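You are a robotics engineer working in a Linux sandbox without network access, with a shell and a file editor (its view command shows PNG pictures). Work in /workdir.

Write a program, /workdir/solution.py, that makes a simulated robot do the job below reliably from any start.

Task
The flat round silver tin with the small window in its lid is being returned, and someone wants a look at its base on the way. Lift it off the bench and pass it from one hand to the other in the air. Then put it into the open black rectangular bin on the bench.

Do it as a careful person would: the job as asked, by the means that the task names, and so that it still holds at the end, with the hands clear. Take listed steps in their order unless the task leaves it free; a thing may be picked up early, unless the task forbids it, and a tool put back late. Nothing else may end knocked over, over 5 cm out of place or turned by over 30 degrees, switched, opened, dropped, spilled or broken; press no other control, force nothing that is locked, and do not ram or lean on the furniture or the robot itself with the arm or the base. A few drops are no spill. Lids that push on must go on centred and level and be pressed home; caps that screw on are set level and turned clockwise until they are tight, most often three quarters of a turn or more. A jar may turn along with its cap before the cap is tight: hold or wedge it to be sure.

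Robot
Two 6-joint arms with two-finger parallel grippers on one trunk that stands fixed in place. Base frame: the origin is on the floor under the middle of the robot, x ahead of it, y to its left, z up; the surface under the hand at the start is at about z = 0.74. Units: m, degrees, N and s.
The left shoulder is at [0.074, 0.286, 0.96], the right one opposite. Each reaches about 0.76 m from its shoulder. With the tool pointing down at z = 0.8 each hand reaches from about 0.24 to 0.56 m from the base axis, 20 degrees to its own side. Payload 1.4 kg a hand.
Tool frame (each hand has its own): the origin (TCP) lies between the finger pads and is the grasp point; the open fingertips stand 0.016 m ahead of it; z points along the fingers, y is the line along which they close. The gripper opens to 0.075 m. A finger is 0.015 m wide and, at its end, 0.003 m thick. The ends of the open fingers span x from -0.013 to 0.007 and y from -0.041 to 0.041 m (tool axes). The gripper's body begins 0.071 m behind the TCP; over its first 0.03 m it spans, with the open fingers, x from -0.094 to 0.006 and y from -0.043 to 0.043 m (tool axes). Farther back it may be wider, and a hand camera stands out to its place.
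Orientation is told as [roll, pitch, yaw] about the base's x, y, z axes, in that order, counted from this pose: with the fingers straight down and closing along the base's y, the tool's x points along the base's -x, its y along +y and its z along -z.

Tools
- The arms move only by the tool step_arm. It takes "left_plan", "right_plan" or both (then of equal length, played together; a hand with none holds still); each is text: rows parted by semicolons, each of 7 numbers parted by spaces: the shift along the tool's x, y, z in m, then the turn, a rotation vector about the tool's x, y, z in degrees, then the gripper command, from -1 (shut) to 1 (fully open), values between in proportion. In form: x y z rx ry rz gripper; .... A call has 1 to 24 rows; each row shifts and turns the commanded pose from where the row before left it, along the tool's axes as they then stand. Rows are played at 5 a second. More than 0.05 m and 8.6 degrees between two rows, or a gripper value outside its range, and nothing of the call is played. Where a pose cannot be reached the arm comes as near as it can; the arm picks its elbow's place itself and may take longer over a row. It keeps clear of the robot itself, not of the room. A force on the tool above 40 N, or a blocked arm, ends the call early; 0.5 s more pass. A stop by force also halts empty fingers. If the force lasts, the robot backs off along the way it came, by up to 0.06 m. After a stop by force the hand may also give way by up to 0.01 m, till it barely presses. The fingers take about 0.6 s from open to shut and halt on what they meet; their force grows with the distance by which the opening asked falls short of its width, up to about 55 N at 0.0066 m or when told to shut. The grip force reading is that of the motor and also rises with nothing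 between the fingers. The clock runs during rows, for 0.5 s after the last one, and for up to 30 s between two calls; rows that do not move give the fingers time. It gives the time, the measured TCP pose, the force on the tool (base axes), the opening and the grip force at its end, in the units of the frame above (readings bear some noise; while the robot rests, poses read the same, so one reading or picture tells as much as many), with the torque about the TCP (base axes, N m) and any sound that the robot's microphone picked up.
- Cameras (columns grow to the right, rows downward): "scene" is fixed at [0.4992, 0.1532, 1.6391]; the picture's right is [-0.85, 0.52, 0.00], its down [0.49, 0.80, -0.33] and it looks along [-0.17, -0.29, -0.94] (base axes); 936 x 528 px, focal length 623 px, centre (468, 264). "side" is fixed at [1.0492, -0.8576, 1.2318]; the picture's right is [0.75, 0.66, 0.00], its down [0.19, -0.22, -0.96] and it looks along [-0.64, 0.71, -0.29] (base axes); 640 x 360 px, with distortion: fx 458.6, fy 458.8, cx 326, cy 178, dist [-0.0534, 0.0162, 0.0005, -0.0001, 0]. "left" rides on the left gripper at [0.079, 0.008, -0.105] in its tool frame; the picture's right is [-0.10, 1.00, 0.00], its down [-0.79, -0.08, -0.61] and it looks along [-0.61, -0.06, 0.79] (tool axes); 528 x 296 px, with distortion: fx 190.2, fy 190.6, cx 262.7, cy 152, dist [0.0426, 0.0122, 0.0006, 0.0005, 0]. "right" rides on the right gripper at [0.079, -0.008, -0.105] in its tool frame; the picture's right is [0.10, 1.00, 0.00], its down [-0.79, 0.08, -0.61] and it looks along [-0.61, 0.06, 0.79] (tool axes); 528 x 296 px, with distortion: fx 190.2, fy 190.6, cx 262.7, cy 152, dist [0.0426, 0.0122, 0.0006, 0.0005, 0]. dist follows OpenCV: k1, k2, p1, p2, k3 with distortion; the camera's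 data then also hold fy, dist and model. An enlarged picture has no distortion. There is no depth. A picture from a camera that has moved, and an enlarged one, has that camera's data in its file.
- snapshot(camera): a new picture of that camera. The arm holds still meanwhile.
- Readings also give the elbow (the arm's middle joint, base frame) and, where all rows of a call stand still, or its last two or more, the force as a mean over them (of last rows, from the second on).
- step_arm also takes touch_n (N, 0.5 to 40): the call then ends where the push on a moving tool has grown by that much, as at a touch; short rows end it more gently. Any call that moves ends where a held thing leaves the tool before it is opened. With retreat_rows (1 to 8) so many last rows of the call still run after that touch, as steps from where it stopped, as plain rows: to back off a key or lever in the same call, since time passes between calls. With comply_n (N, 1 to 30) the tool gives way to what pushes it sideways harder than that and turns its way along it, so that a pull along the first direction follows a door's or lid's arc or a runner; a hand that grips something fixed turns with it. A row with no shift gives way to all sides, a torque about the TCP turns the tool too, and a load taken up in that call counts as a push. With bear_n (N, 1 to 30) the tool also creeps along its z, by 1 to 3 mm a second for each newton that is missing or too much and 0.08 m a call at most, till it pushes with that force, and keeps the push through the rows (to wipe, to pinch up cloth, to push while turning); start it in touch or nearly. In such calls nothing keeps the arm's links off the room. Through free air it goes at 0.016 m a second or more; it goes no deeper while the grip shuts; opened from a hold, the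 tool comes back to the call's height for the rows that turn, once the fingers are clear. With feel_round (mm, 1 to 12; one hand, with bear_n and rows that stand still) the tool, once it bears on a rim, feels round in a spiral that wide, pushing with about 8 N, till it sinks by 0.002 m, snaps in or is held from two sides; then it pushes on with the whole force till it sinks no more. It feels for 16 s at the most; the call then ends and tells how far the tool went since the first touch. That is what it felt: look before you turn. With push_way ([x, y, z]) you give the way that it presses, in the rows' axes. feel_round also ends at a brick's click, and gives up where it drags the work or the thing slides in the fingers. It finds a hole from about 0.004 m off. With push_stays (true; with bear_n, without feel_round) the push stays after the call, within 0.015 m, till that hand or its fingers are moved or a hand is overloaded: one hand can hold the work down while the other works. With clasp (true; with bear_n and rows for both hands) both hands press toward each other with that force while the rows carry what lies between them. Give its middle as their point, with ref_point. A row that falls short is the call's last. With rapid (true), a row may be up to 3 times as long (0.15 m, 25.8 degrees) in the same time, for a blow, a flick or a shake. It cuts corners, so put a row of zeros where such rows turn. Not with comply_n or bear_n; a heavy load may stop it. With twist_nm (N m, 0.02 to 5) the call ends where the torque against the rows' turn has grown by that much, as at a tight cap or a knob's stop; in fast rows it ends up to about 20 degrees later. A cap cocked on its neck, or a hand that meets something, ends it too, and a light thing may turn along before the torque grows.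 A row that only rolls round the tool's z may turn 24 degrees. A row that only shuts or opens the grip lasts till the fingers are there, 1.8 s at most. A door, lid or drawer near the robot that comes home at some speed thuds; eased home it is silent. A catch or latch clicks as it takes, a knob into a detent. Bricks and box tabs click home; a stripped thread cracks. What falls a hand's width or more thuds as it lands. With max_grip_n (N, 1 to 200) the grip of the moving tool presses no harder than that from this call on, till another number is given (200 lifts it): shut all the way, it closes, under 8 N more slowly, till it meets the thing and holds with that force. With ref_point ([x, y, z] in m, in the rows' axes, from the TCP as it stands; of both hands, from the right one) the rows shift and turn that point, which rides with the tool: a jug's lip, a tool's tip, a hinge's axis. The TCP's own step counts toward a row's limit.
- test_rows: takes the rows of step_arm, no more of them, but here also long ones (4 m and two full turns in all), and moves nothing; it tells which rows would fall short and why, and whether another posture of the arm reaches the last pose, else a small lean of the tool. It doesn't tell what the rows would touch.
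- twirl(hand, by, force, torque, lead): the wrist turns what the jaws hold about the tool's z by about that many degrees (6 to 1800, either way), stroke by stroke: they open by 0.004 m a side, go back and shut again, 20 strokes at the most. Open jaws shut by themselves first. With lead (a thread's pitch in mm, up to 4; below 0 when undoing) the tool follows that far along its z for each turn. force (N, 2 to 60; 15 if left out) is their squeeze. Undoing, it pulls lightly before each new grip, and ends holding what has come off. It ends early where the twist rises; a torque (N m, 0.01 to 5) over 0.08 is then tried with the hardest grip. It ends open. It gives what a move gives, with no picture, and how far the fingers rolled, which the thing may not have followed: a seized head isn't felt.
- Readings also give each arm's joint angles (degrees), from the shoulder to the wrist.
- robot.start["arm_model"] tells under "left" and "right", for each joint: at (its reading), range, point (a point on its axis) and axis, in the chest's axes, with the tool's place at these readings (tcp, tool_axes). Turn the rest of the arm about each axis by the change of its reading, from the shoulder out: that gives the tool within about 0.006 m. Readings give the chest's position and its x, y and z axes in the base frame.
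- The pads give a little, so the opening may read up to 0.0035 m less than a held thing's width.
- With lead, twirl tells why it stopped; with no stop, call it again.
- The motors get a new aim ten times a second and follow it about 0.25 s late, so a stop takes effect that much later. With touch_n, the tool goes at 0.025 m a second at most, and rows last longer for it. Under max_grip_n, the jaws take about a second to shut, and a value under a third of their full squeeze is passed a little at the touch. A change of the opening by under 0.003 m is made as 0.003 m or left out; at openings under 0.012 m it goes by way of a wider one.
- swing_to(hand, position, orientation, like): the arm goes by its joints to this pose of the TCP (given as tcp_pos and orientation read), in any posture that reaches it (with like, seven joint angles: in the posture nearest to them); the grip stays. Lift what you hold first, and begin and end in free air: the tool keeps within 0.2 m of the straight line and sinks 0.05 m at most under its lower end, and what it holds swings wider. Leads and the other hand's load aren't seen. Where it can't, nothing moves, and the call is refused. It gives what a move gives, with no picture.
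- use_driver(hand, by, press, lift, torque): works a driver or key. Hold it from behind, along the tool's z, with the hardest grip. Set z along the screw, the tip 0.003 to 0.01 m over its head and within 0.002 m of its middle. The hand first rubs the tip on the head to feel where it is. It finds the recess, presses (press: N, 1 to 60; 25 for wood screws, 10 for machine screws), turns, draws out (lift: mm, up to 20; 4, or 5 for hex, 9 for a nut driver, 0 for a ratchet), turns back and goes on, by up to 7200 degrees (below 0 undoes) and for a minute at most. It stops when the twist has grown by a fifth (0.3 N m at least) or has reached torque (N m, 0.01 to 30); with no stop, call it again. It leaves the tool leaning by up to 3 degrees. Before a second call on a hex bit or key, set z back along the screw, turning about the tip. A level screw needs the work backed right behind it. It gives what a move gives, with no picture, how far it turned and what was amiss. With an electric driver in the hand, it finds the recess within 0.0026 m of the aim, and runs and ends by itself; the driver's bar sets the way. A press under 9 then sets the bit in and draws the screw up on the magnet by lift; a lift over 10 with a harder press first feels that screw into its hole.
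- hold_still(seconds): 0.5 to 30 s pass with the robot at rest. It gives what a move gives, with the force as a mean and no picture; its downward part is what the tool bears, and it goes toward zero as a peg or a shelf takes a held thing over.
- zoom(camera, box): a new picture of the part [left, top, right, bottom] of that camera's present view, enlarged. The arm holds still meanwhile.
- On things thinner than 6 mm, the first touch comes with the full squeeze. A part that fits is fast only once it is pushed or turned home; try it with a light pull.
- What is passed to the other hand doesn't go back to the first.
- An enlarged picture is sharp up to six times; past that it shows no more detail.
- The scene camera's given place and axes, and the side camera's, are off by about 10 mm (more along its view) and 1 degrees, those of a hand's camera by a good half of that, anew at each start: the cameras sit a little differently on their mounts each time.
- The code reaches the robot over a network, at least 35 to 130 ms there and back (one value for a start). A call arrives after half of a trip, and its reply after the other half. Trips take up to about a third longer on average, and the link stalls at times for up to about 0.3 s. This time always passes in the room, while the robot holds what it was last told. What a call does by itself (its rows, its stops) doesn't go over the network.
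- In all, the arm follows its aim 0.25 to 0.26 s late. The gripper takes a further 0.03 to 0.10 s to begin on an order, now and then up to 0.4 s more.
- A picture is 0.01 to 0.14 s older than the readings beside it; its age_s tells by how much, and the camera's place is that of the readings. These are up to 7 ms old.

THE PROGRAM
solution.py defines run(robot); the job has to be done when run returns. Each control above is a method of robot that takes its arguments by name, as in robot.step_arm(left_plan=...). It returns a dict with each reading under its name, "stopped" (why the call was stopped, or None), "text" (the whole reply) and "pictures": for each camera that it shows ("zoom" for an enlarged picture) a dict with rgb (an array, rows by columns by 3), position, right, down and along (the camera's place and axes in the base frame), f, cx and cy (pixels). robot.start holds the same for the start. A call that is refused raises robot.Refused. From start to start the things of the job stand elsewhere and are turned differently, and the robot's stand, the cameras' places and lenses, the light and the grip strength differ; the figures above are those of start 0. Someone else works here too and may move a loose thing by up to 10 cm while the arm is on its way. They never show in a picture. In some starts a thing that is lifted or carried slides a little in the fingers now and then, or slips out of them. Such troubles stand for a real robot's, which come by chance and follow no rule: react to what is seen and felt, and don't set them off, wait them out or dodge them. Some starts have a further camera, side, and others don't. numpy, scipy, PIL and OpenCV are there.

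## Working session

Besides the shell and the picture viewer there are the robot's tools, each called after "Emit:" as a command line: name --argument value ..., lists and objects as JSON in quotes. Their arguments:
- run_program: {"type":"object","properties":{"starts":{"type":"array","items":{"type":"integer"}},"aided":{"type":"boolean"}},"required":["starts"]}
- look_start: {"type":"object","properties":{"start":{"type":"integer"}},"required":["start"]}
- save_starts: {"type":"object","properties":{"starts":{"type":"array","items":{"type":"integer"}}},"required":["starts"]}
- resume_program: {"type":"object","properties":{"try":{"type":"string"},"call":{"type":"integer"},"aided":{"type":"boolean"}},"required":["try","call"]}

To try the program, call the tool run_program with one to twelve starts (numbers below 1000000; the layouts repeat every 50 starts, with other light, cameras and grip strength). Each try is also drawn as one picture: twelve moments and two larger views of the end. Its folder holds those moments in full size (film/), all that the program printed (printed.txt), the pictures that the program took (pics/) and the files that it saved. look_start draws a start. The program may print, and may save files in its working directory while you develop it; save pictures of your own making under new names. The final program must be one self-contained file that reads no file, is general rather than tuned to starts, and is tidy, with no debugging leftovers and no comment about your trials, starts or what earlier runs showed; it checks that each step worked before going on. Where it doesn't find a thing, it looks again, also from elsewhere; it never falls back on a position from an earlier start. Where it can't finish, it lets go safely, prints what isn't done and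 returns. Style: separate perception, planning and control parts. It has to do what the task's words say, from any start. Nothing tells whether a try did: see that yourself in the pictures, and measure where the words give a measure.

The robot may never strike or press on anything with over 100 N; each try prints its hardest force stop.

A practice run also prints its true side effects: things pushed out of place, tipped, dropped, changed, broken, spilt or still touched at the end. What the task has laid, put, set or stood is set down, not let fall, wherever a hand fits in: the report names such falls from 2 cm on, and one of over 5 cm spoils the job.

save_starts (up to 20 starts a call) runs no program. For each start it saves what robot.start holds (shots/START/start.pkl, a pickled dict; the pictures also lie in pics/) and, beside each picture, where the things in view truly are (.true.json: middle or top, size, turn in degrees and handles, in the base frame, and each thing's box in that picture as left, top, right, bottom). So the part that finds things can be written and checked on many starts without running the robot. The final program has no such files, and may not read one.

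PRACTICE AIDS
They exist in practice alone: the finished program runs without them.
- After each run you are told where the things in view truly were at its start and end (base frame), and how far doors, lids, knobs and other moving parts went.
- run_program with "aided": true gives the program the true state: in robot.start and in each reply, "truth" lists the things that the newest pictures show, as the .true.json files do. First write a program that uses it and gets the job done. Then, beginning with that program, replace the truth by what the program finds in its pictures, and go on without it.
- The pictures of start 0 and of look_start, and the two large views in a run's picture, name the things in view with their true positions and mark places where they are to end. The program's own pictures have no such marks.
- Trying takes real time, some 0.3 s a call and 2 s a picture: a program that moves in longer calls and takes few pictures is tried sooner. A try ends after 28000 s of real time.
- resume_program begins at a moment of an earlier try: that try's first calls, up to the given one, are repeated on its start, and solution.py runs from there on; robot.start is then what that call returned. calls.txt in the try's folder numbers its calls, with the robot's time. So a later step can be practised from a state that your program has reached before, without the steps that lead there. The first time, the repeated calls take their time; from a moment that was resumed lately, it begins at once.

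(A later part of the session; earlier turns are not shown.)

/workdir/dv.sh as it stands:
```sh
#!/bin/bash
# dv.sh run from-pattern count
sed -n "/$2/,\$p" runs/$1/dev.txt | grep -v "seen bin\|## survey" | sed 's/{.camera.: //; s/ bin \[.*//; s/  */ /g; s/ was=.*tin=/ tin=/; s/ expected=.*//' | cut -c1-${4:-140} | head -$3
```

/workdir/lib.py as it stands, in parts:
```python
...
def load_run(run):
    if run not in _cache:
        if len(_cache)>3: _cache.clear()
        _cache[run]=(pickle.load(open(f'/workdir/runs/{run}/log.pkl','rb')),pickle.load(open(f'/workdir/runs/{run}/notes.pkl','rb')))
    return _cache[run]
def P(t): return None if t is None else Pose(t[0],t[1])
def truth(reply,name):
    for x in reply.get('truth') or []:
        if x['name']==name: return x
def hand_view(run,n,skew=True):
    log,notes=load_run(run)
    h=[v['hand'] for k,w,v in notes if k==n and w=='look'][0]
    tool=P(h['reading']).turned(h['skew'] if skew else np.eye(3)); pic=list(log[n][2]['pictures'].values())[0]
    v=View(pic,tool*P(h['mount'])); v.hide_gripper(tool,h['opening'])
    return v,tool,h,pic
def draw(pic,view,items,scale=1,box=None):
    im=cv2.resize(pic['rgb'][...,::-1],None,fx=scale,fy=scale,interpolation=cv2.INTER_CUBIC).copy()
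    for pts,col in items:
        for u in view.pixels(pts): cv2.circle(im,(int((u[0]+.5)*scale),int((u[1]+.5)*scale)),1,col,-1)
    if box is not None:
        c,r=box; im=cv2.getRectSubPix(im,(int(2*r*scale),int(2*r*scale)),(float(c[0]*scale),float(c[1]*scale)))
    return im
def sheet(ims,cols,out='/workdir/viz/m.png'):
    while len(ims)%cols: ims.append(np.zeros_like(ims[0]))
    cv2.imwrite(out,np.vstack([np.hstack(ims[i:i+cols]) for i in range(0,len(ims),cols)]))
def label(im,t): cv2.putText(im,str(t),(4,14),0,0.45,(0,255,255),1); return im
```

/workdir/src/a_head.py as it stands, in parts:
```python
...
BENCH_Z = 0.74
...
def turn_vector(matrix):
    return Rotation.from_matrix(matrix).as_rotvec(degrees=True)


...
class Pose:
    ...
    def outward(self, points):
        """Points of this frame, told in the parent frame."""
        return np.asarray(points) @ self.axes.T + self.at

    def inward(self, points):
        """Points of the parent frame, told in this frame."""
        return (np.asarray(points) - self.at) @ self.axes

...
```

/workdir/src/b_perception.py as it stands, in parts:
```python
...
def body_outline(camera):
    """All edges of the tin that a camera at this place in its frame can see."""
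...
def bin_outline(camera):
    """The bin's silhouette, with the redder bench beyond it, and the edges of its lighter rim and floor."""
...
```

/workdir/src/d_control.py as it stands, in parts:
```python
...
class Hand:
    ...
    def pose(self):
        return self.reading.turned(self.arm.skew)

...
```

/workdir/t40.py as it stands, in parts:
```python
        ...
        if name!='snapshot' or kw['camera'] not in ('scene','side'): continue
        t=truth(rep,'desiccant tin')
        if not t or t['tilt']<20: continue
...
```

```bash
cd /workdir && cat > t41.py <<'E'
from lib import *
run=sys.argv[1]; log,notes=load_run(run)
ims=[]
for k in map(int,sys.argv[2:]):
    v,tool,h,pic=hand_view(run,k)
    items=[]
    for kk,w,x in notes:
        if kk==k and w=='raised' and x['seen'] is not None:
            p=P(x['seen']); items.append((p.outward(body_outline(p.inward(v.pose.at)).points),(0,255,0)))
            p=P(x['expected']); items.append((p.outward(body_outline(p.inward(v.pose.at)).points[::2]),(0,0,255)))
        if kk==k and w=='held' and x['tin'] is not None:
            p=P(x['tin']); items.append((p.outward(body_outline(p.inward(v.pose.at)).points),(0,255,0)))
        if kk==k and w=='body?':
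            print(k,'%.2f'%x['score'],x['fit'][0]*1e3,'%.2f %.2f'%x['fit'][2:])
    print(k,'skew',turn_vector(h['skew']), 'mount',P(h['mount']).at*1e3)
    ims.append(label(draw(pic,v,items,1.5),k))
sheet(ims,2)
E
python3 t41.py 015_start47 28 32 34 36 44 46
```

```text
28 0.23 [460.4  55.7 939.3] 1.00 0.36
28 1.00 [459.4  65.6 966.3] 1.00 0.87
28 1.02 [457.8  63.5 968.6] 1.00 0.88
28 1.00 [456.4  61.9 970.6] 1.00 0.87
28 0.57 [473.6  73.9 950.9] 1.00 0.58
28 0.57 [468.4  74.8 947.8] 1.00 0.59
28 skew [0. 0. 0.] mount [ 73.9  -3.  -99.6]
32 0.33 [460.2  63.5 966.8] 1.00 0.44
32 0.69 [450.7  64.7 956.6] 1.00 0.53
32 0.99 [443.1  53.1 964.2] 1.00 0.82
32 0.72 [455.3  73.1 953.5] 1.00 0.58
32 0.81 [442.2  52.7 966. ] 1.00 0.73
32 0.60 [460.2  80.8 947.5] 1.00 0.56
32 skew [0. 0. 0.] mount [ 73.9  -3.  -99.6]
34 1.04 [440.1  51.5 965.4] 1.00 0.79
34 1.06 [440.1  51.6 965.3] 1.00 0.81
34 1.04 [440.3  51.7 965.3] 1.00 0.77
34 0.77 [446.5  60.6 963.9] 1.00 0.60
34 1.02 [439.9  51.4 965.4] 1.00 0.77
34 0.79 [447.3  61.6 964.3] 1.00 0.61
34 skew [0. 0. 0.] mount [ 73.9  -3.  -99.6]
36 1.02 [438.9  50.3 964.4] 1.00 0.78
36 1.08 [440.2  52.9 966. ] 1.00 0.75
36 1.06 [440.5  53.1 966. ] 1.00 0.72
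36 0.62 [434.6  52.7 964.1] 1.00 0.61
36 1.08 [440.1  52.8 966.2] 1.00 0.75
36 0.52 [431.6  42.  966.7] 1.00 0.63
36 skew [0. 0. 0.] mount [ 73.9  -3.  -99.6]
44 0.96 [437.8  54.6 964.6] 0.59 0.75
44 0.99 [439.8  55.6 964.6] 0.59 0.78
44 0.92 [436.3  53.6 964.6] 0.59 0.75
44 1.01 [440.9  56.4 964.6] 0.59 0.78
44 0.92 [438.9  51.7 965.6] 0.56 0.70
44 0.89 [435.5  43.7 967.2] 0.54 0.83
44 skew [0. 0. 0.] mount [ 73.9  -3.  -99.6]
46 1.30 [298.2 118.  916.1] 0.59 0.88
46 1.30 [298.2 118.  916.1] 0.59 0.88
46 1.34 [298.5 117.9 915.9] 0.59 0.91
46 1.29 [298.  118.  916.3] 0.59 0.88
46 0.87 [298.7 121.2 914. ] 0.61 0.73
46 0.89 [304.7 119.2 910.6] 0.59 0.62
46 skew [0. 0. 0.] mount [ 73.9  -3.  -99.6]
```

View /workdir/viz/m.png

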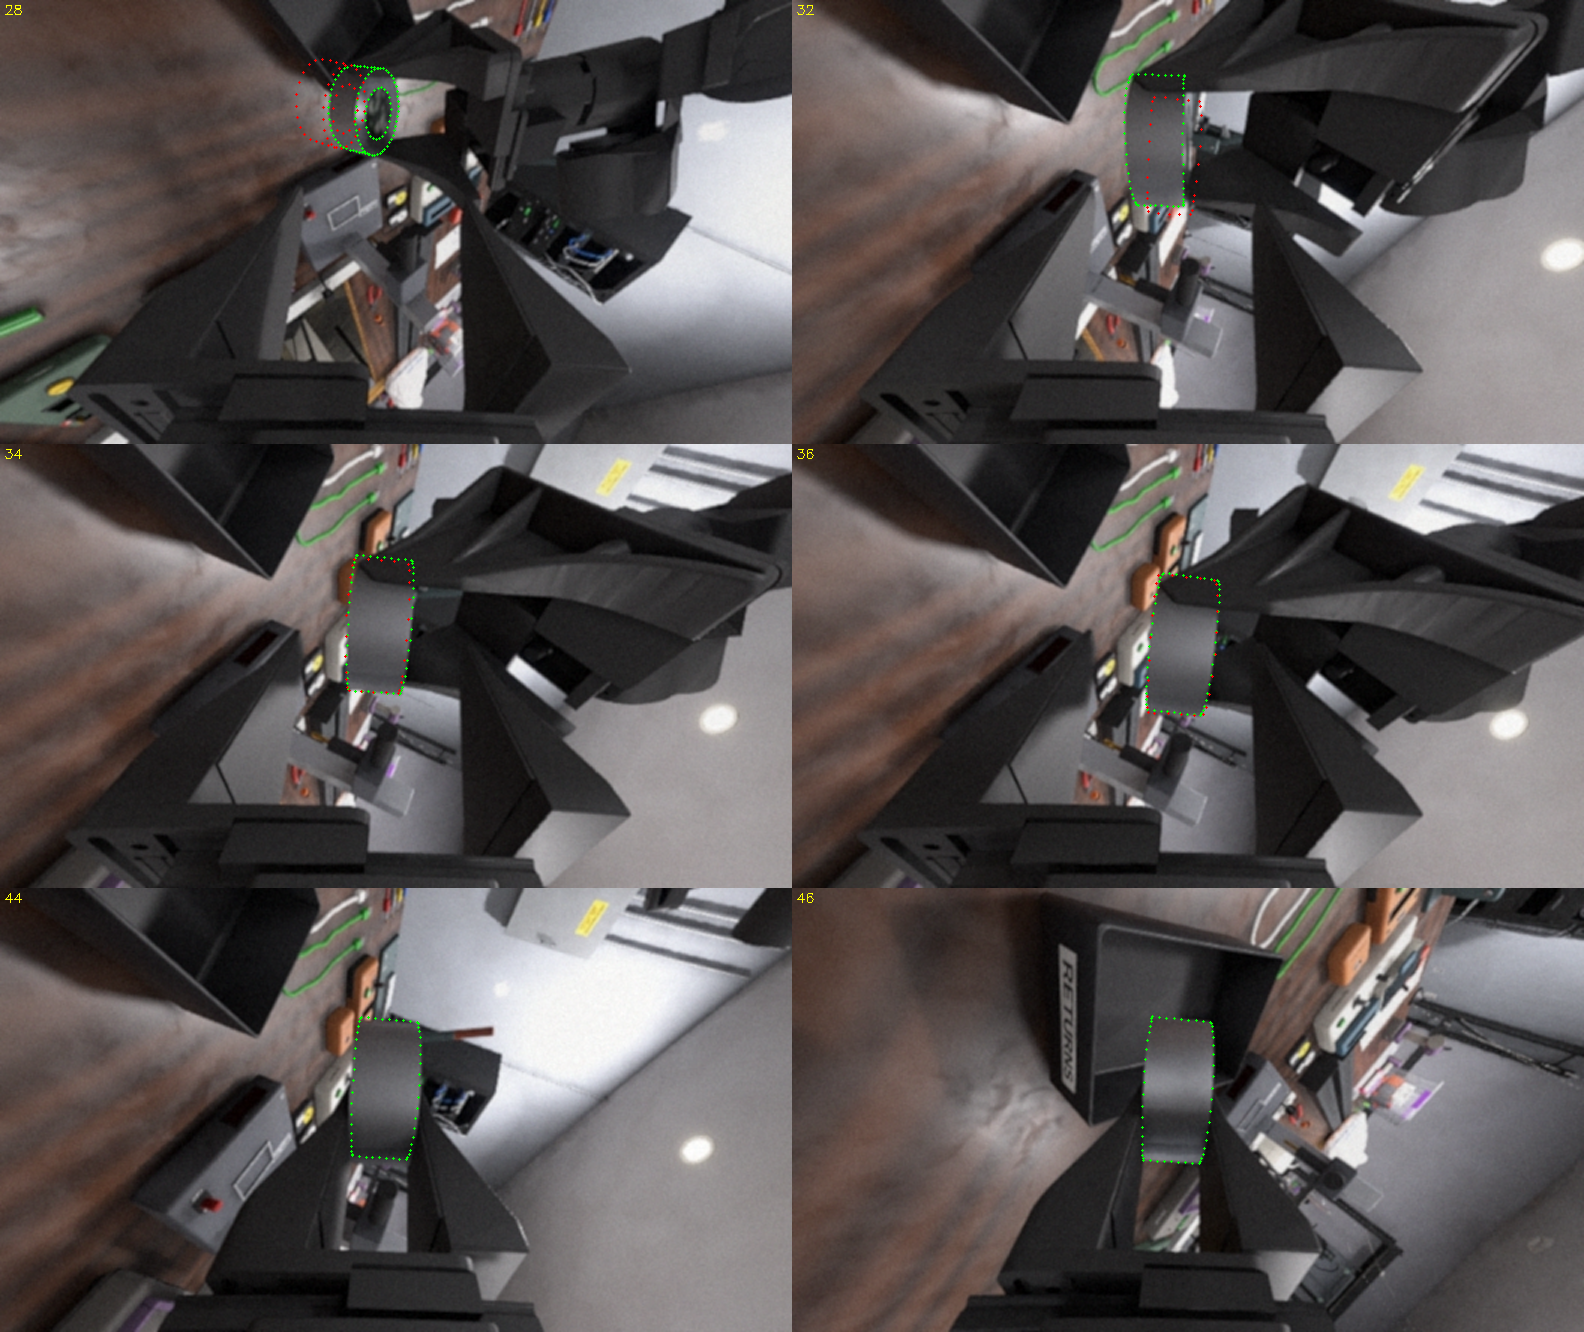

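```bash
cd /workdir && ./dv.sh 015_start47 "^ 45 t" 90 200; grep -n "bin" runs/015_start47/dev.txt | grep snapshot | head -3 | cut -c1-200
```

```text
 45 t 60.2 step r rows 8 at [288.6 113.3 926.4] F [2.3, 2.5, 0.7] w 74.8/24.5 q [ 63 12 122 2 110 109] 
 46 snapshot 'right'} tin [0.314, 0.101, 0.889] yaw 166.0 tilt 47
## held held=([-1.4 -0. 15.4] z[ 0. 57.3 -0. ] yaw 180) tin=([298.5 117.9 915.9] z[31.1 23. 42.3] yaw -125)
## follow bin hand=([288.4 112.5 926.3] z[ 31.3 21. -43.1] yaw 126) skew [ 6.3 -0.7 -0.9] seen=([397.3 155. 750.6] z[-0. 0. 57.3] yaw 119) bin=([397.3 155. 750.6] z[-0. 0. 57.3] yaw 119)
## placing room=0.0020 tool=([422.9 198.2 792.6] z[ 39.2 25.9 -32.9] yaw 123) held=([-1.4 -0. 15.4] z[ 0. 57.3 -0. ] yaw 180)
 47 t 64.1 step r rows 3 at [354.5 153.6 948.3] F [-3.7, -4.0, 0.0] w 74.8/24.5 q [ 59 21 116 -17 111 104] 
 48 t 65.1 step r rows 2 at [377.3 166.7 898.7] F [-2.2, -3.0, 1.1] w 74.8/24.5 q [ 58 32 113 -24 110 103] 
 49 snapshot 'right'} tin [0.403, 0.162, 0.861] yaw 170.0 tilt 34
## held held=([-1.1 0. 15.1] z[ 0. 57.3 -0. ] yaw 180) tin=([387.8 171.9 889.7] z[27.8 18. 46.8] yaw -129)
## follow bin hand=([376.9 166. 898.5] z[ 38.5 27.6 -32.2] yaw 123) skew [5.3 1. 1.9] seen=([394.8 146.4 742.9] z[-0. 0. 57.3] yaw 119) bin=([396.3 151.6 747.5] z[-0. 0. 57.3] yaw 119)
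 50 t 67.1 step r rows 2 at [386.9 174.8 870.8] F [-2.7, -4.2, 1.1] w 74.8/24.5 q [ 57 38 110 -26 111 100] 
 51 snapshot 'right'} tin [0.412, 0.169, 0.833] yaw 170.0 tilt 35
## held held=([-1.4 0. 15.7] z[ 0. 57.3 -0. ] yaw 180) tin=([398. 179.8 861.6] z[27.3 18. 47.1] yaw -128)
 52 t 72.2 step r rows 15 at [ 332.1 -327.5 971.7] F [3.7, 0.3, 0.3] w 74.8/24.5 q [-10 -5 111 58 81 -10] 
 53 snapshot 'scene'} tin [0.336, -0.322, 0.949] yaw -171.0 tilt 84
## SETBACK why=the bin was not where it had been seen
## placing room=0.0045 tool=([490.4 141.5 782.2] z[ 45.3 12.3 -32.9] yaw 105) held=([-1.4 0. 15.7] z[ 0. 57.3 -0. ] yaw 180)
 54 t 78.3 step r rows 14 at [408.5 118.4 934.4] F [-0.4, -0.2, 0.3] w 74.8/24.5 q [ 57 25 110 -6 126 111] 
 55 snapshot 'right'} tin [0.441, 0.114, 0.894] yaw 153.0 tilt 35
## held held=([ 3.5 0. 24.1] z[ 0. 57.3 -0. ] yaw 180) tin=([425.9 126.5 920. ] z[32.1 10.1 46.4] yaw -146)
 56 t 83.0 step r rows 14 at [ 330.6 -327.2 968.9] F [2.1, 0.4, -1.2] w 74.8/24.5 q [-10 -5 111 58 81 -10] 
 57 snapshot 'scene'} tin [0.33, -0.321, 0.934] yaw -171.0 tilt 85
## SETBACK why=the bin was not where it had been seen
## placing room=0.0083 tool=([495.7 130.7 799.7] z[ 25.9 12.2 -49.6] yaw 115) held=([ 3.5 0. 24.1] z[ 0. 57.3 -0. ] yaw 180)
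 58 t 88.2 step r rows 12 at [449. 109.1 967. ] F [0.5, 0.7, 0.9] w 74.8/24.5 q [ 46 35 72 41 102 105] 
 59 snapshot 'right'} tin [0.466, 0.104, 0.922] yaw 151.0 tilt 61
## held held=([ 5.2 0. 26. ] z[ 0. 57.3 -0. ] yaw 180) tin=([457.5 118.9 944.3] z[44.9 21.8 28.1] yaw -126)
## follow bin hand=([448.2 108.7 967. ] z[ 26.1 6.5 -50.6] yaw 116) skew [ 7.5 -4.1 -1.4] seen=([415.9 101.7 735.2] z[-0. 0. 57.3] yaw 111) bin=([415.9 101.7 735.2] z[-0. 0. 57.3] yaw 111)
## placing room=0.0077 tool=([452.2 129.6 796.6] z[ 25.2 13.7 -49.6] yaw 118) held=([ 5.2 0. 26. ] z[ 0. 57.3 -0. ] yaw 180)
 60 t 91.4 step r rows 1 at [416.5 109.4 947.5] F [7.1, 6.3, -0.3] w 74.8/24.5 q [ 47 28 88 28 98 106] 
 61 t 92.4 step r rows 2 at [425.9 118.4 932. ] F [-0.5, -0.1, 2.0] w 74.8/24.5 q [ 47 30 90 22 98 106] 
 62 t 93.2 step r rows 1 at [423.1 114.5 908.7] F [1.5, 1.6, 2.0] w 74.8/24.5 q [ 47 31 94 18 98 106] 
 63 snapshot 'right'} tin [0.441, 0.112, 0.863] yaw 159.0 tilt 57
## held held=([ 5. 0. 26.3] z[ 0. 57.3 -0. ] yaw 180) tin=([432.3 124.4 885.7] z[43.4 23.5 29.1] yaw -125)
## follow bin hand=([422.8 113.8 908.4] z[ 26.9 12.6 -49. ] yaw 118) skew [ 6.8 -5.2 -2.1] seen=([424. 100.2 743. ] z[-0. 0. 57.3] yaw 110) bin=([419.2 101.1 738.3] z[-0. 0. 57.3] yaw 111)
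 64 t 94.8 step r rows 1 at [430.2 116.6 879. ] F [-4.7, -4.1, 0.0] w 74.8/24.5 q [ 46 36 93 15 97 106] 
 65 t 95.6 step r rows 1 at [438.2 120. 891.7] F [-2.7, -3.0, -0.5] w 74.8/24.5 q [ 46 36 91 16 97 106] 
 66 t 96.4 step r rows 1 at [436.7 119.4 888.1] F [2.1, 3.2, 0.7] w 74.8/24.5 q [ 46 36 92 15 97 106] 
 67 snapshot 'right'} tin [0.454, 0.117, 0.842] yaw 158.0 tilt 57
## held held=([ 5. 0. 26.3] z[ 0. 57.3 -0. ] yaw 180) tin=([446.4 128.7 865.1] z[42.9 23.7 29.6] yaw -127)
 68 t101.1 step r rows 13 at [ 335. -331.3 972.6] F [4.7, -0.3, 0.4] w 74.8/24.5 q [-10 3 103 66 81 -9] 
 69 snapshot 'scene'} tin [0.331, -0.324, 0.941] yaw -170.0 tilt 83
## SETBACK why=the bin was not where it had been seen
## placing room=0.0093 tool=([500. 119.5 801.6] z[ 26.1 11.8 -49.6] yaw 114) held=([ 5. 0. 26.3] z[ 0. 57.3 -0. ] yaw 180)
 70 t105.8 step r rows 12 at [454.2 99.7 967.5] F [-6.7, -6.5, -3.3] w 74.8/24.5 q [ 43 31 80 33 96 107] 
 71 snapshot 'right'} tin [0.471, 0.099, 0.922] yaw 155.0 tilt 59
## held held=([ 5.2 0. 26. ] z[ 0. 57.3 -0. ] yaw 180) tin=([462.6 109.8 944.6] z[45.2 21. 28.3] yaw -128)
## follow bin hand=([453.1 99.9 967.3] z[ 25.6 12.7 -49.7] yaw 115) skew [ 6.5 -4. -1.4] seen=([421.7 95. 736.6] z[-0. 0. 57.3] yaw 109) bin=([421.7 95. 736.6] z[-0. 0. 57.3] yaw 109)
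## placing room=0.0072 tool=([458.8 121.9 797.9] z[ 25.4 13.2 -49.6] yaw 118) held=([ 5.2 0. 26. ] z[ 0. 57.3 -0. ] yaw 180)
 72 t108.5 step r rows 1 at [423.6 102.7 951.6] F [4.8, 6.4, 0.8] w 74.8/24.5 q [ 46 28 87 30 97 107] 
 73 t109.5 step r rows 2 at [431.7 109.7 933.7] F [0.2, 1.0, 1.8] w 74.8/24.6 q [ 46 30 89 23 97 106] 
 74 t110.3 step r rows 1 at [430. 107.2 910.3] F [0.1, 2.2, 0.9] w 74.8/24.4 q [ 46 31 93 19 97 106] 
 75 snapshot 'right'} tin [0.45, 0.106, 0.86] yaw 152.0 tilt 58
## held held=([ 3.8 -0. 31.1] z[ 0. 57.3 -0. ] yaw 180) tin=([442.1 117.2 883.3] z[44. 22.5 29. ] yaw -125)
## follow bin hand=([429.8 106.5 910.1] z[ 23.2 13.9 -50.5] yaw 117) skew [ 8.8 -2.4 -0.2] seen=([420.6 107.4 757. ] z[-0. 0. 57.3] yaw 111) bin=([421.3 99.9 744.8] z[-0. 0. 57.3] yaw 110)
 76 t112.0 step r rows 1 at [434.9 113.1 885.9] F [-3.7, -3.3, -0.5] w 74.8/24.4 q [ 46 35 91 18 97 106] 
 77 t112.7 step r rows 1 at [441.7 117.5 892.7] F [3.6, 2.1, -0.7] w 74.8/24.4 q [ 46 35 91 15 98 105] 
 78 snapshot 'right'} tin [0.465, 0.114, 0.841] yaw 153.0 tilt 56
## held held=([ 3.7 -0. 31.5] z[ 0. 57.3 -0. ] yaw 180) tin=([453.5 127.9 865.4] z[44.1 22.6 28.7] yaw -124)
 79 t117.4 step r rows 13 at [ 336.4 -329.4 977.5] F [1.0, 0.8, -1.0] w 74.8/24.4 q [-11 0 105 64 78 -11] 
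 80 snapshot 'scene'} tin [0.336, -0.319, 0.934] yaw -168.0 tilt 81
## SETBACK why=the bin was not where it had been seen
## placing room=0.0128 tool=([487.9 121.3 806.1] z[ 26.1 11.8 -49.6] yaw 114) held=([ 3.7 -0. 31.5] z[ 0. 57.3 -0. ] yaw 180)
 81 t122.5 step r rows 12 at [438.6 100.9 970.2] F [-5.6, -7.2, -2.1] w 74.8/24.1 q [ 45 28 83 32 100 106] 
 82 snapshot 'right'} tin [0.465, 0.102, 0.913] yaw 151.0 tilt 56
## held held=([ 5.6 -0. 39.4] z[ 0. 57.3 -0. ] yaw 180) tin=([453.2 113.7 935.8] z[45.3 21.5 27.8] yaw -126)
## follow bin hand=([438.1 100.7 970.3] z[ 27.8 10.9 -48.9] yaw 115) skew [ 6.5 -4. -1.3] seen=([423.3 95.3 736.2] z[-0. 0. 57.3] yaw 109) bin=([423.3 95.3 736.2] z[-0. 0. 57.3] yaw 109)
## placing room=0.0136 tool=([448.9 111. 809.2] z[ 25.4 13.2 -49.6] yaw 117) held=([ 5.6 -0. 39.4] z[ 0. 57.3 -0. ] yaw 180)
 83 t125.6 step r rows 1 at [415.6 91.7 963.5] F [6.7, 7.4, 0.5] w 74.8/24.1 q [ 46 24 90 31 98 106] 
 84 t126.6 step r rows 2 at [421.7 98.8 942. ] F [-0.2, -0.7, 1.6] w 74.8/24.1 q [ 46 26 93 23 98 106] 
 85 t127.4 step r rows 1 at [420. 96.5 922.9] F [1.4, 0.9, 1.0] w 74.8/24.1 q [ 46 27 96 20 98 106] 
 86 snapshot 'right'} tin [0.446, 0.098, 0.865] yaw 153.0 tilt 57
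## held held=([ 5.4 -0. 40.1] z[ 0. 57.3 -0. ] yaw 180) tin=([435.4 110.1 888.4] z[43.9 22.2 29.3] yaw -126)
## follow bin hand=([419.5 96. 922.9] z[ 22.4 14.5 -50.7] yaw 117) skew [ 9.6 -1.3 0.7] seen=([415.3 111.6 754.1] z[-0. 0. 57.3] yaw 110) bin=([420.1 101.8 743.4] z[-0. 0. 57.3] yaw 109)
 87 t129.3 step r rows 1 at [425.4 107.3 905.1] F [-3.0, -4.9, 0.7] w 74.8/24.1 q [ 47 30 96 15 100 105] 
 88 snapshot 'right'} tin [0.454, 0.107, 0.848] yaw 154.0 tilt 55
## held held=([ 5.5 -0. 40. ] z[ 0. 57.3 -0. ] yaw 180) tin=([439.9 121.3 870.2] z[44.2 22.7 28.6] yaw -123)
 89 t133.6 step r rows 12 at [ 335.3 -328.3 975.7] F [1.4, -0.4, 0.0] w 74.8/24.1 q [-11 -1 106 63 78 -12] 
 90 snapshot 'scene'} tin [0.334, -0.317, 0.928] yaw -165.0 tilt 79
## SETBACK why=the bin was not where it had been seen
## placing room=0.0168 tool=([487.9 110.3 813.5] z[ 26.2 11.7 -49.6] yaw 114) held=([ 5.5 -0. 40. ] z[ 0. 57.3 -0. ] yaw 180)
 91 t138.2 step r rows 12 at [439.1 89.9 976.1] F [-0.9, -1.0, -1.0] w 74.8/24.1 q [ 45 26 85 32 102 105] 
 92 snapshot 'right'} tin [0.465, 0.093, 0.919] yaw 155.0 tilt 55
## held held=([ 7.7 -0. 39.8] z[ 0. 57.3 -0. ] yaw 180) tin=([453. 104.9 941.3] z[45.5 21.1 27.7] yaw -127)
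## follow bin hand=([438.6 90.1 976.2] z[ 29. 9.3 -48.6] yaw 115) skew [ 6.8 -4.5 -1.5] seen=([425.2 88.5 730.5] z[-0. 0. 57.3] yaw 108) bin=([425.2 88.5 730.5] z[-0. 0. 57.3] yaw 108)
## placing room=0.0139 tool=([451.8 101.8 803.8] z[ 25.6 12.9 -49.6] yaw 117) held=([ 7.7 -0. 39.8] z[ 0. 57.3 -0. ] yaw 180)
 93 t140.6 step r rows 1 at [415.2 84.7 959.1] F [5.8, 6.9, 0.6] w 74.8/24.1 q [ 45 23 93 28 97 106] 
 94 t141.5 step r rows 2 at [426.2 89.7 936.3] F [-0.1, 0.0, 1.9] w 74.8/24.1 q [ 44 26 96 21 97 106] 
 95 t142.3 step r rows 1 at [424. 88.3 918.6] F [1.4, 2.4, 1.0] w 74.8/24.1 q [ 44 26 98 17 97 106] 
 96 snapshot 'right'} tin [0.448, 0.093, 0.862] yaw 158.0 tilt 56
3:  3 snapshot {'camera': 'scene'} tin [0.551, -0.087, 0.752] yaw -65.0 tilt 0 bin [0.411, 0.136, 0.775] yaw -60.0 tilt 0
6:  5 snapshot {'camera': 'left'} tin [0.551, -0.087, 0.752] yaw -65.0 tilt 0 bin [0.411, 0.136, 0.775] yaw -60.0 tilt 0
11:  9 snapshot {'camera': 'left'} tin [0.551, -0.087, 0.752] yaw -65.0 tilt 0 bin [0.411, 0.136, 0.775] yaw -60.0 tilt 0
```

```bash
cd /workdir && cat > t42.py <<'E'
from lib import *
import os
np.set_printoptions(precision=0)
for run in sorted(os.listdir('runs')):
    if run[:3]<'009': continue
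    try: log,notes=load_run(run)
    except Exception: continue
    out=[]
    R=[k for k,w,x in notes if w=='raised']
    for k,w,x in notes:
        if w=='held' and x['tin'] is not None:
            t=truth(log[k][2],'desiccant tin')
            if t is None: continue
            out.append((log[k][1]['camera'][0], (np.array(t['centre'])-x['tin'][0])*1e3, x['tin'][0][2]))
    print(run,' '.join('%s%s'%(a,b.round().astype(int).tolist()) for a,b,c in out[:7]).replace(', ',','))
E
python3 t42.py
```

```text
Traceback (most recent call last):
  File "/workdir/t42.py", line 11, in <module>
    if w=='held' and x['tin'] is not None:
                     ~^^^^^^^
KeyError: 'tin'
```

```bash
cd /workdir && sed -i "s/x\['tin'\] is not None/x.get('tin') is not None/" t42.py && python3 t42.py
```

```text
009_start16 
009_start18 
009_start19 
009_start21 
009_start25 
009_start35 
009_start43 
009_start45 
009_start5 
009_start9 
010_start11 
010_start12 
010_start14 
010_start15 
010_start18 
010_start2 
010_start4 
010_start6 
010_start8 
010_start9 
011_start15 r[-1,2,5] r[-3,3,6] l[-11,-2,13] l[0,-5,6] l[-2,-2,2] l[-1,-3,1]
011_start17 r[-2,7,8] r[-2,5,8] l[-4,10,2] l[-3,0,0] l[-1,3,1] l[-1,3,0]
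011_start20 r[0,-1,-1] r[1,0,-3] l[2,0,-2] l[-1,-1,-3] l[1,0,-2] l[1,1,-3]
011_start23 r[-2,4,5] r[-4,2,4] l[2,6,-7] l[-1,1,-5] l[-1,4,-5] l[1,5,-5]
011_start24 r[-1,-2,-8] r[2,-5,-9] l[5,2,-11] l[2,0,-8] l[3,1,-9] l[3,2,-9]
011_start26 r[0,1,4] r[-2,3,7] l[2,0,-6] l[0,0,-2] l[2,1,-4] l[1,2,-2]
011_start27 r[1,-3,-6] r[4,-2,-10] l[-9,5,4] l[-2,0,3] l[-1,1,1] l[-2,-1,1] l[-2,1,0]
011_start28 r[-1,-1,-1] r[-2,-2,0] l[-1,-2,-2] l[-1,-2,-4] l[0,-2,-4] l[0,-1,-5]
011_start29 r[3,-3,-5] r[5,0,-6] l[2,0,-6] l[-1,-1,-5] l[-1,-2,-4] l[1,1,-5]
011_start30 r[-1,0,-2] r[0,-1,-3] l[5,7,-5] l[5,7,-10] l[7,7,-9] l[6,6,-9]
012_start31 r[0,-2,-5] r[1,-4,-6] l[3,2,-6] l[1,6,-10] l[-2,1,-5] l[-1,3,-5] l[0,4,-5]
012_start33 r[-2,5,7] r[-4,4,4] l[-6,7,2] l[-4,2,-4] l[-3,1,0] l[-2,2,0] l[-2,3,1]
012_start34 r[-2,3,10] r[-6,4,12] l[7,-8,-10] l[6,3,-6] l[2,2,-1] l[3,4,0] l[2,1,0]
012_start37 r[1,-5,-14] r[5,-6,-14] l[-2,2,0] l[-4,2,-3] l[0,-1,-1] l[-1,-1,-1] l[0,0,-1]
013_start38 r[0,-1,-2] r[-1,-1,-3] r[-3,-3,-1] l[-10,-1,7] l[-1,-3,3] l[-1,-4,2] l[-1,-2,3]
013_start40 r[1,-3,-4]
013_start41 r[1,0,7]
013_start42 r[-2,1,-2]
014_start10 r[1,-1,-6] r[2,-1,-5] l[1,-4,-1] l[-2,-2,-4] l[0,-1,-3] l[0,-1,-3]
014_start36 r[-2,4,1] r[-3,4,3] l[4,1,-10] l[2,-1,-9] l[4,1,-9] l[4,0,-10]
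014_start44 r[-1,1,1] r[-3,0,-1] l[4,0,-7] l[0,3,-7] l[2,1,-9] l[2,1,-8]
014_start46 r[-2,2,2] r[-2,1,2] l[7,8,-16] l[0,4,-3] l[1,7,-4] l[2,8,-4]
014_start48 r[-3,4,10] r[-5,5,12] l[-9,-7,7] l[1,-4,0] l[-3,-2,-5] l[-3,-3,-5]
015_start25 l[8,11,-7] l[2,4,-15] r[5,-5,-4] r[4,-8,-7] r[5,-7,-11] r[-4,-7,-7]
015_start47 l[-4,-3,1] l[-5,-1,4] r[13,-6,-21] r[15,-17,-27] r[15,-10,-29] r[14,-11,-29] r[15,-13,-26]
015_start49 l[7,11,-17] l[-2,0,-15] r[-4,1,-2] r[-4,3,-1] r[-2,2,-1] r[-1,0,-2]
015_start9 l[2,5,-7] l[3,1,-6] r[11,-3,-11] r[6,-13,-15] r[4,-12,-12] r[6,-12,-12] r[5,-7,-14]
```

```bash
cd /workdir && cat t37.py; cat binset.py t24.py; cat > t43.py <<'E'
from lib import *
run=sys.argv[1]; log,notes=load_run(run)
ims=[]
for k in map(int,sys.argv[2:]):
    v,tool,h,pic=hand_view(run,k)
    items=[]
    best=None
    for kk,w,x in notes:
        if kk==k and w=='bin?':
            s=x['likeness']+x['fit'][3]
            print(k,'%.2f'%x['likeness'],x['fit'][0]*1e3,'%.2f %.2f'%x['fit'][2:], 'depth err %.0f'%(1e3*(v.pose.at[2]-BENCH_Z-P(x['fit']).inward(v.pose.at)[2])))
            if best is None or s>best[0]: best=(s,P(x['fit']))
    if best:
        p=best[1]; items.append((p.outward(bin_outline(p.inward(v.pose.at)).points),(0,255,0)))
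    ims.append(label(draw(pic,v,items,1.5),k))
sheet(ims,2)
E
python3 t43.py 015_start47 49 51 55 67 | awk 'NR%2==1'
```

```text
from binset import *
want=[a.split(':') for a in sys.argv[1:]]
cases=[c for c in get(*{w[0] for w in want}) if [c[0],str(c[1])] in want]
ims=[]
for run,k,v,tin,tb,tt in cases:
    b=np.array(tb['centre'])*[1,1,0]+[0,0,.74]; N.clear()
    p=lib.find_bin(v,places_near(b,0.05,0.01),5.0,tb['yaw']+np.arange(-8,9,4))
    print(run,k,' '.join('%s %.2f/%.2f/%.2f'%((x['fit'].pose.inward(tin.at)-upright(*b,tb['yaw']).inward(tt['centre']))*1e3,x['fit'].in_sight,x['fit'].fitting,x['likeness']) for w,x in N).replace('. ',' '))
    o=bin_outline(p.inward(v.pose.at)); pic=hand_view(run,k)[3]
    off,cl=nearby_edges(v,p,o,2.0); s=v.tones_at(p.outward(o.points))[1]; f=s&((np.abs(off)<=1.25)&(cl>0.3)).any(1)
    pic=dict(pic); pic['rgb']=(255*(pic['rgb']/255.)**0.6).astype(np.uint8)
    ims.append(label(draw(pic,v,[(p.outward(o.points[f]),(0,255,0)),(p.outward(o.points[s&~f]),(0,0,255))],1.25),run+':%d'%k))
sheet(ims,2)
import lib
from lib import *
import os
np.set_printoptions(precision=0)
def get(*pref):
    cases=[]
    for run in sorted(os.listdir('runs')):
        if not run.startswith(pref): continue
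        log,notes=load_run(run)
        ks=sorted({k for k,w,v in notes if w=='bin?' and log[k][1]['camera'] in('left','right')})
        for k in ks:
            v,tool,h,pic=hand_view(run,k,skew=False)
            if h['held'] is None: continue
            hf=[x for kk,w,x in notes if kk==k and w=='held'][0]
            held=P(hf['held']); v.hide(tin_hull(tool*held))
            tb,tt=truth(log[k][2],'returns bin'),truth(log[k][2],'desiccant tin')
            if not(tb and tt): continue
            cases.append((run,k,v,tool*held,tb,tt))
    return cases
N=[]
lib.note=lambda w,**k: N.append((w,k))
def evaluate(name,cases,wl=1):
    rng=np.random.default_rng(0); E=[];F=[];L=[];T=[];t0=time.time(); W=[]
    for run,k,v,tin,tb,tt in cases:
        o,dy=rng.uniform(-.02,.02,3)*[1,1,.5],rng.uniform(-3,3)
        b=np.array(tb['centre'])*[1,1,0]+[0,0,.74]; N.clear()
        lib.find_bin(v,places_near(b+o,0.05,0.01,[-.015,0,.015]),5.0,tb['yaw']+dy+np.arange(-8,9,4))
        err=lambda x:(x['fit'].pose.inward(tin.at)-upright(*b,tb['yaw']).inward(tt['centre']))*1e3
        x=max((x for _,x in N),key=lambda x:x['fit'].fitting+wl*x['likeness'])
        E.append(err(x)); F.append(x['fit'].fitting); L.append(x['likeness']); T.append(angle_between(tin.axes[:,2],x['fit'].pose.axes[:,2])-tt['tilt'])
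        W.append(max([y['fit'].fitting+wl*y['likeness'] for _,y in N if np.linalg.norm(err(y))>20]+[0])-F[-1]-wl*L[-1])
    E=np.array(E); n=np.linalg.norm(E,axis=1)
    print(name,'mean',E.mean(0),'std',np.round(E.std(0),1).tolist(),'med %.1f'%np.median(n),np.sort(n)[-5:],'tilt %.1f/%.1f'%(np.mean(T),np.std(T)),'fit',np.sort(F)[:3]*100,'lik',np.sort(L)[:3]*100,'margin',np.sort(W)[-4:]*100,[cases[i][0][-2:]+':%d'%cases[i][1] for i in np.argsort(-n)[:3]],'%.2fs'%((time.time()-t0)/len(E)),flush=True)
from binset import *
cases=get('007','008','009','010'); print(len(cases))
def ev(name,heights):
    rng=np.random.default_rng(1); E=[];H=[];t0=time.time()
    for run,k,v,tin,tb,tt in cases:
        o,dy=rng.uniform(-.018,.018,3)*[1,1,0],rng.uniform(-3,3)
        b=np.array(tb['centre'])*[1,1,0]+[0,0,.74]
        p=lib.find_bin(v,places_near(b+o,0.05,0.01,heights),5.0,tb['yaw']+dy+np.arange(-8,9,4))
        E.append((p.inward(tin.at)-upright(*b,tb['yaw']).inward(tt['centre']))*1e3 if p else [999]*3); H.append((v.pose.at[2]-.74-p.inward(v.pose.at)[2])*1e3 if p else 0)
    n=np.linalg.norm(E,axis=1); E=np.array(E); ok=n<20
    print(name,'med %.1f'%np.median(n),'mean',E[ok].mean(0).round(1).tolist(),'std',E[ok].std(0).round(1).tolist(),'H %.1f/%.1f'%(np.mean(H),np.std(H)),[(cases[i][0][2]+cases[i][0][-2:],cases[i][1],E[i]) for i in np.argsort(-n)[:5]],'%.2fs'%((time.time()-t0)/len(E)),flush=True)
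if __name__=='__main__':
    for a in sys.argv[1:]:
        lib.ZS=float(a); ev(a,[0.])
49 0.46 [433.5 159.8 746.8] 0.66 0.38 depth err 3
49 0.33 [412.7 145.6 743.5] 0.62 0.56 depth err -1
49 0.41 [454.9 170.6 744.7] 0.60 0.43 depth err 1
49 0.46 [439.1 162.  745.2] 0.64 0.40 depth err 2
49 0.40 [447.2 130.5 744. ] 0.54 0.13 depth err 1
51 0.48 [438.6 164.2 744.2] 0.54 0.41 depth err 1
51 0.26 [411.7 147.  741.1] 0.53 0.49 depth err 1
51 0.44 [425.4 163.2 746.6] 0.54 0.30 depth err 1
51 0.49 [461.  174.9 739. ] 0.55 0.30 depth err -0
51 0.10 [359.9 115.3 739.2] 0.34 0.48 depth err -2
51 0.53 [448.  167.1 741.2] 0.53 0.40 depth err -2
51 0.28 [421.8 152.  740. ] 0.56 0.51 depth err 1
51 0.38 [429.2 156.5 737.7] 0.58 0.37 depth err 1
51 0.17 [453.3 180.4 740.7] 0.65 0.23 depth err -2
51 0.24 [428.5 109.9 722.3] 0.52 0.24 depth err -2
55 0.41 [433.  132.1 743.9] 0.56 0.46 depth err 1
55 0.31 [431.9 116.6 726.9] 0.74 0.46 depth err -2
55 0.49 [414.3 120.  738. ] 0.59 0.43 depth err 0
55 0.56 [435.9 134.  741.6] 0.58 0.37 depth err 2
55 0.61 [455.9 127.8 729.5] 0.68 0.42 depth err 0
55 0.29 [436.  115.9 724.7] 0.75 0.42 depth err -3
55 0.27 [416.2 162.3 739.2] 0.52 0.21 depth err 1
55 0.57 [448.9 127.9 732.5] 0.68 0.40 depth err 1
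55 0.09 [406.6 127.8 740.5] 0.56 0.28 depth err 1
55 0.16 [493.1 174.2 744.6] 0.56 0.16 depth err 0
67 0.30 [453.2 105.  739.2] 0.70 0.39 depth err 3
67 0.39 [439.9 122.7 744.6] 0.62 0.33 depth err 3
67 0.27 [423.3 103.6 748.1] 0.56 0.43 depth err 1
67 0.29 [427.8 152.  741.3] 0.48 0.30 depth err -0
67 0.31 [420.   94.6 740.6] 0.52 0.43 depth err 5
67 0.46 [456.7  96.2 732.2] 0.74 0.27 depth err 0
67 0.13 [471.1  63.6 735.1] 0.63 0.24 depth err 1
67 0.53 [438.7 108.  747.8] 0.64 0.40 depth err 4
67 0.42 [451.5  63.4 739.2] 0.60 0.23 depth err 2
67 0.32 [322.   42.6 741.8] 0.40 0.17 depth err 0
```

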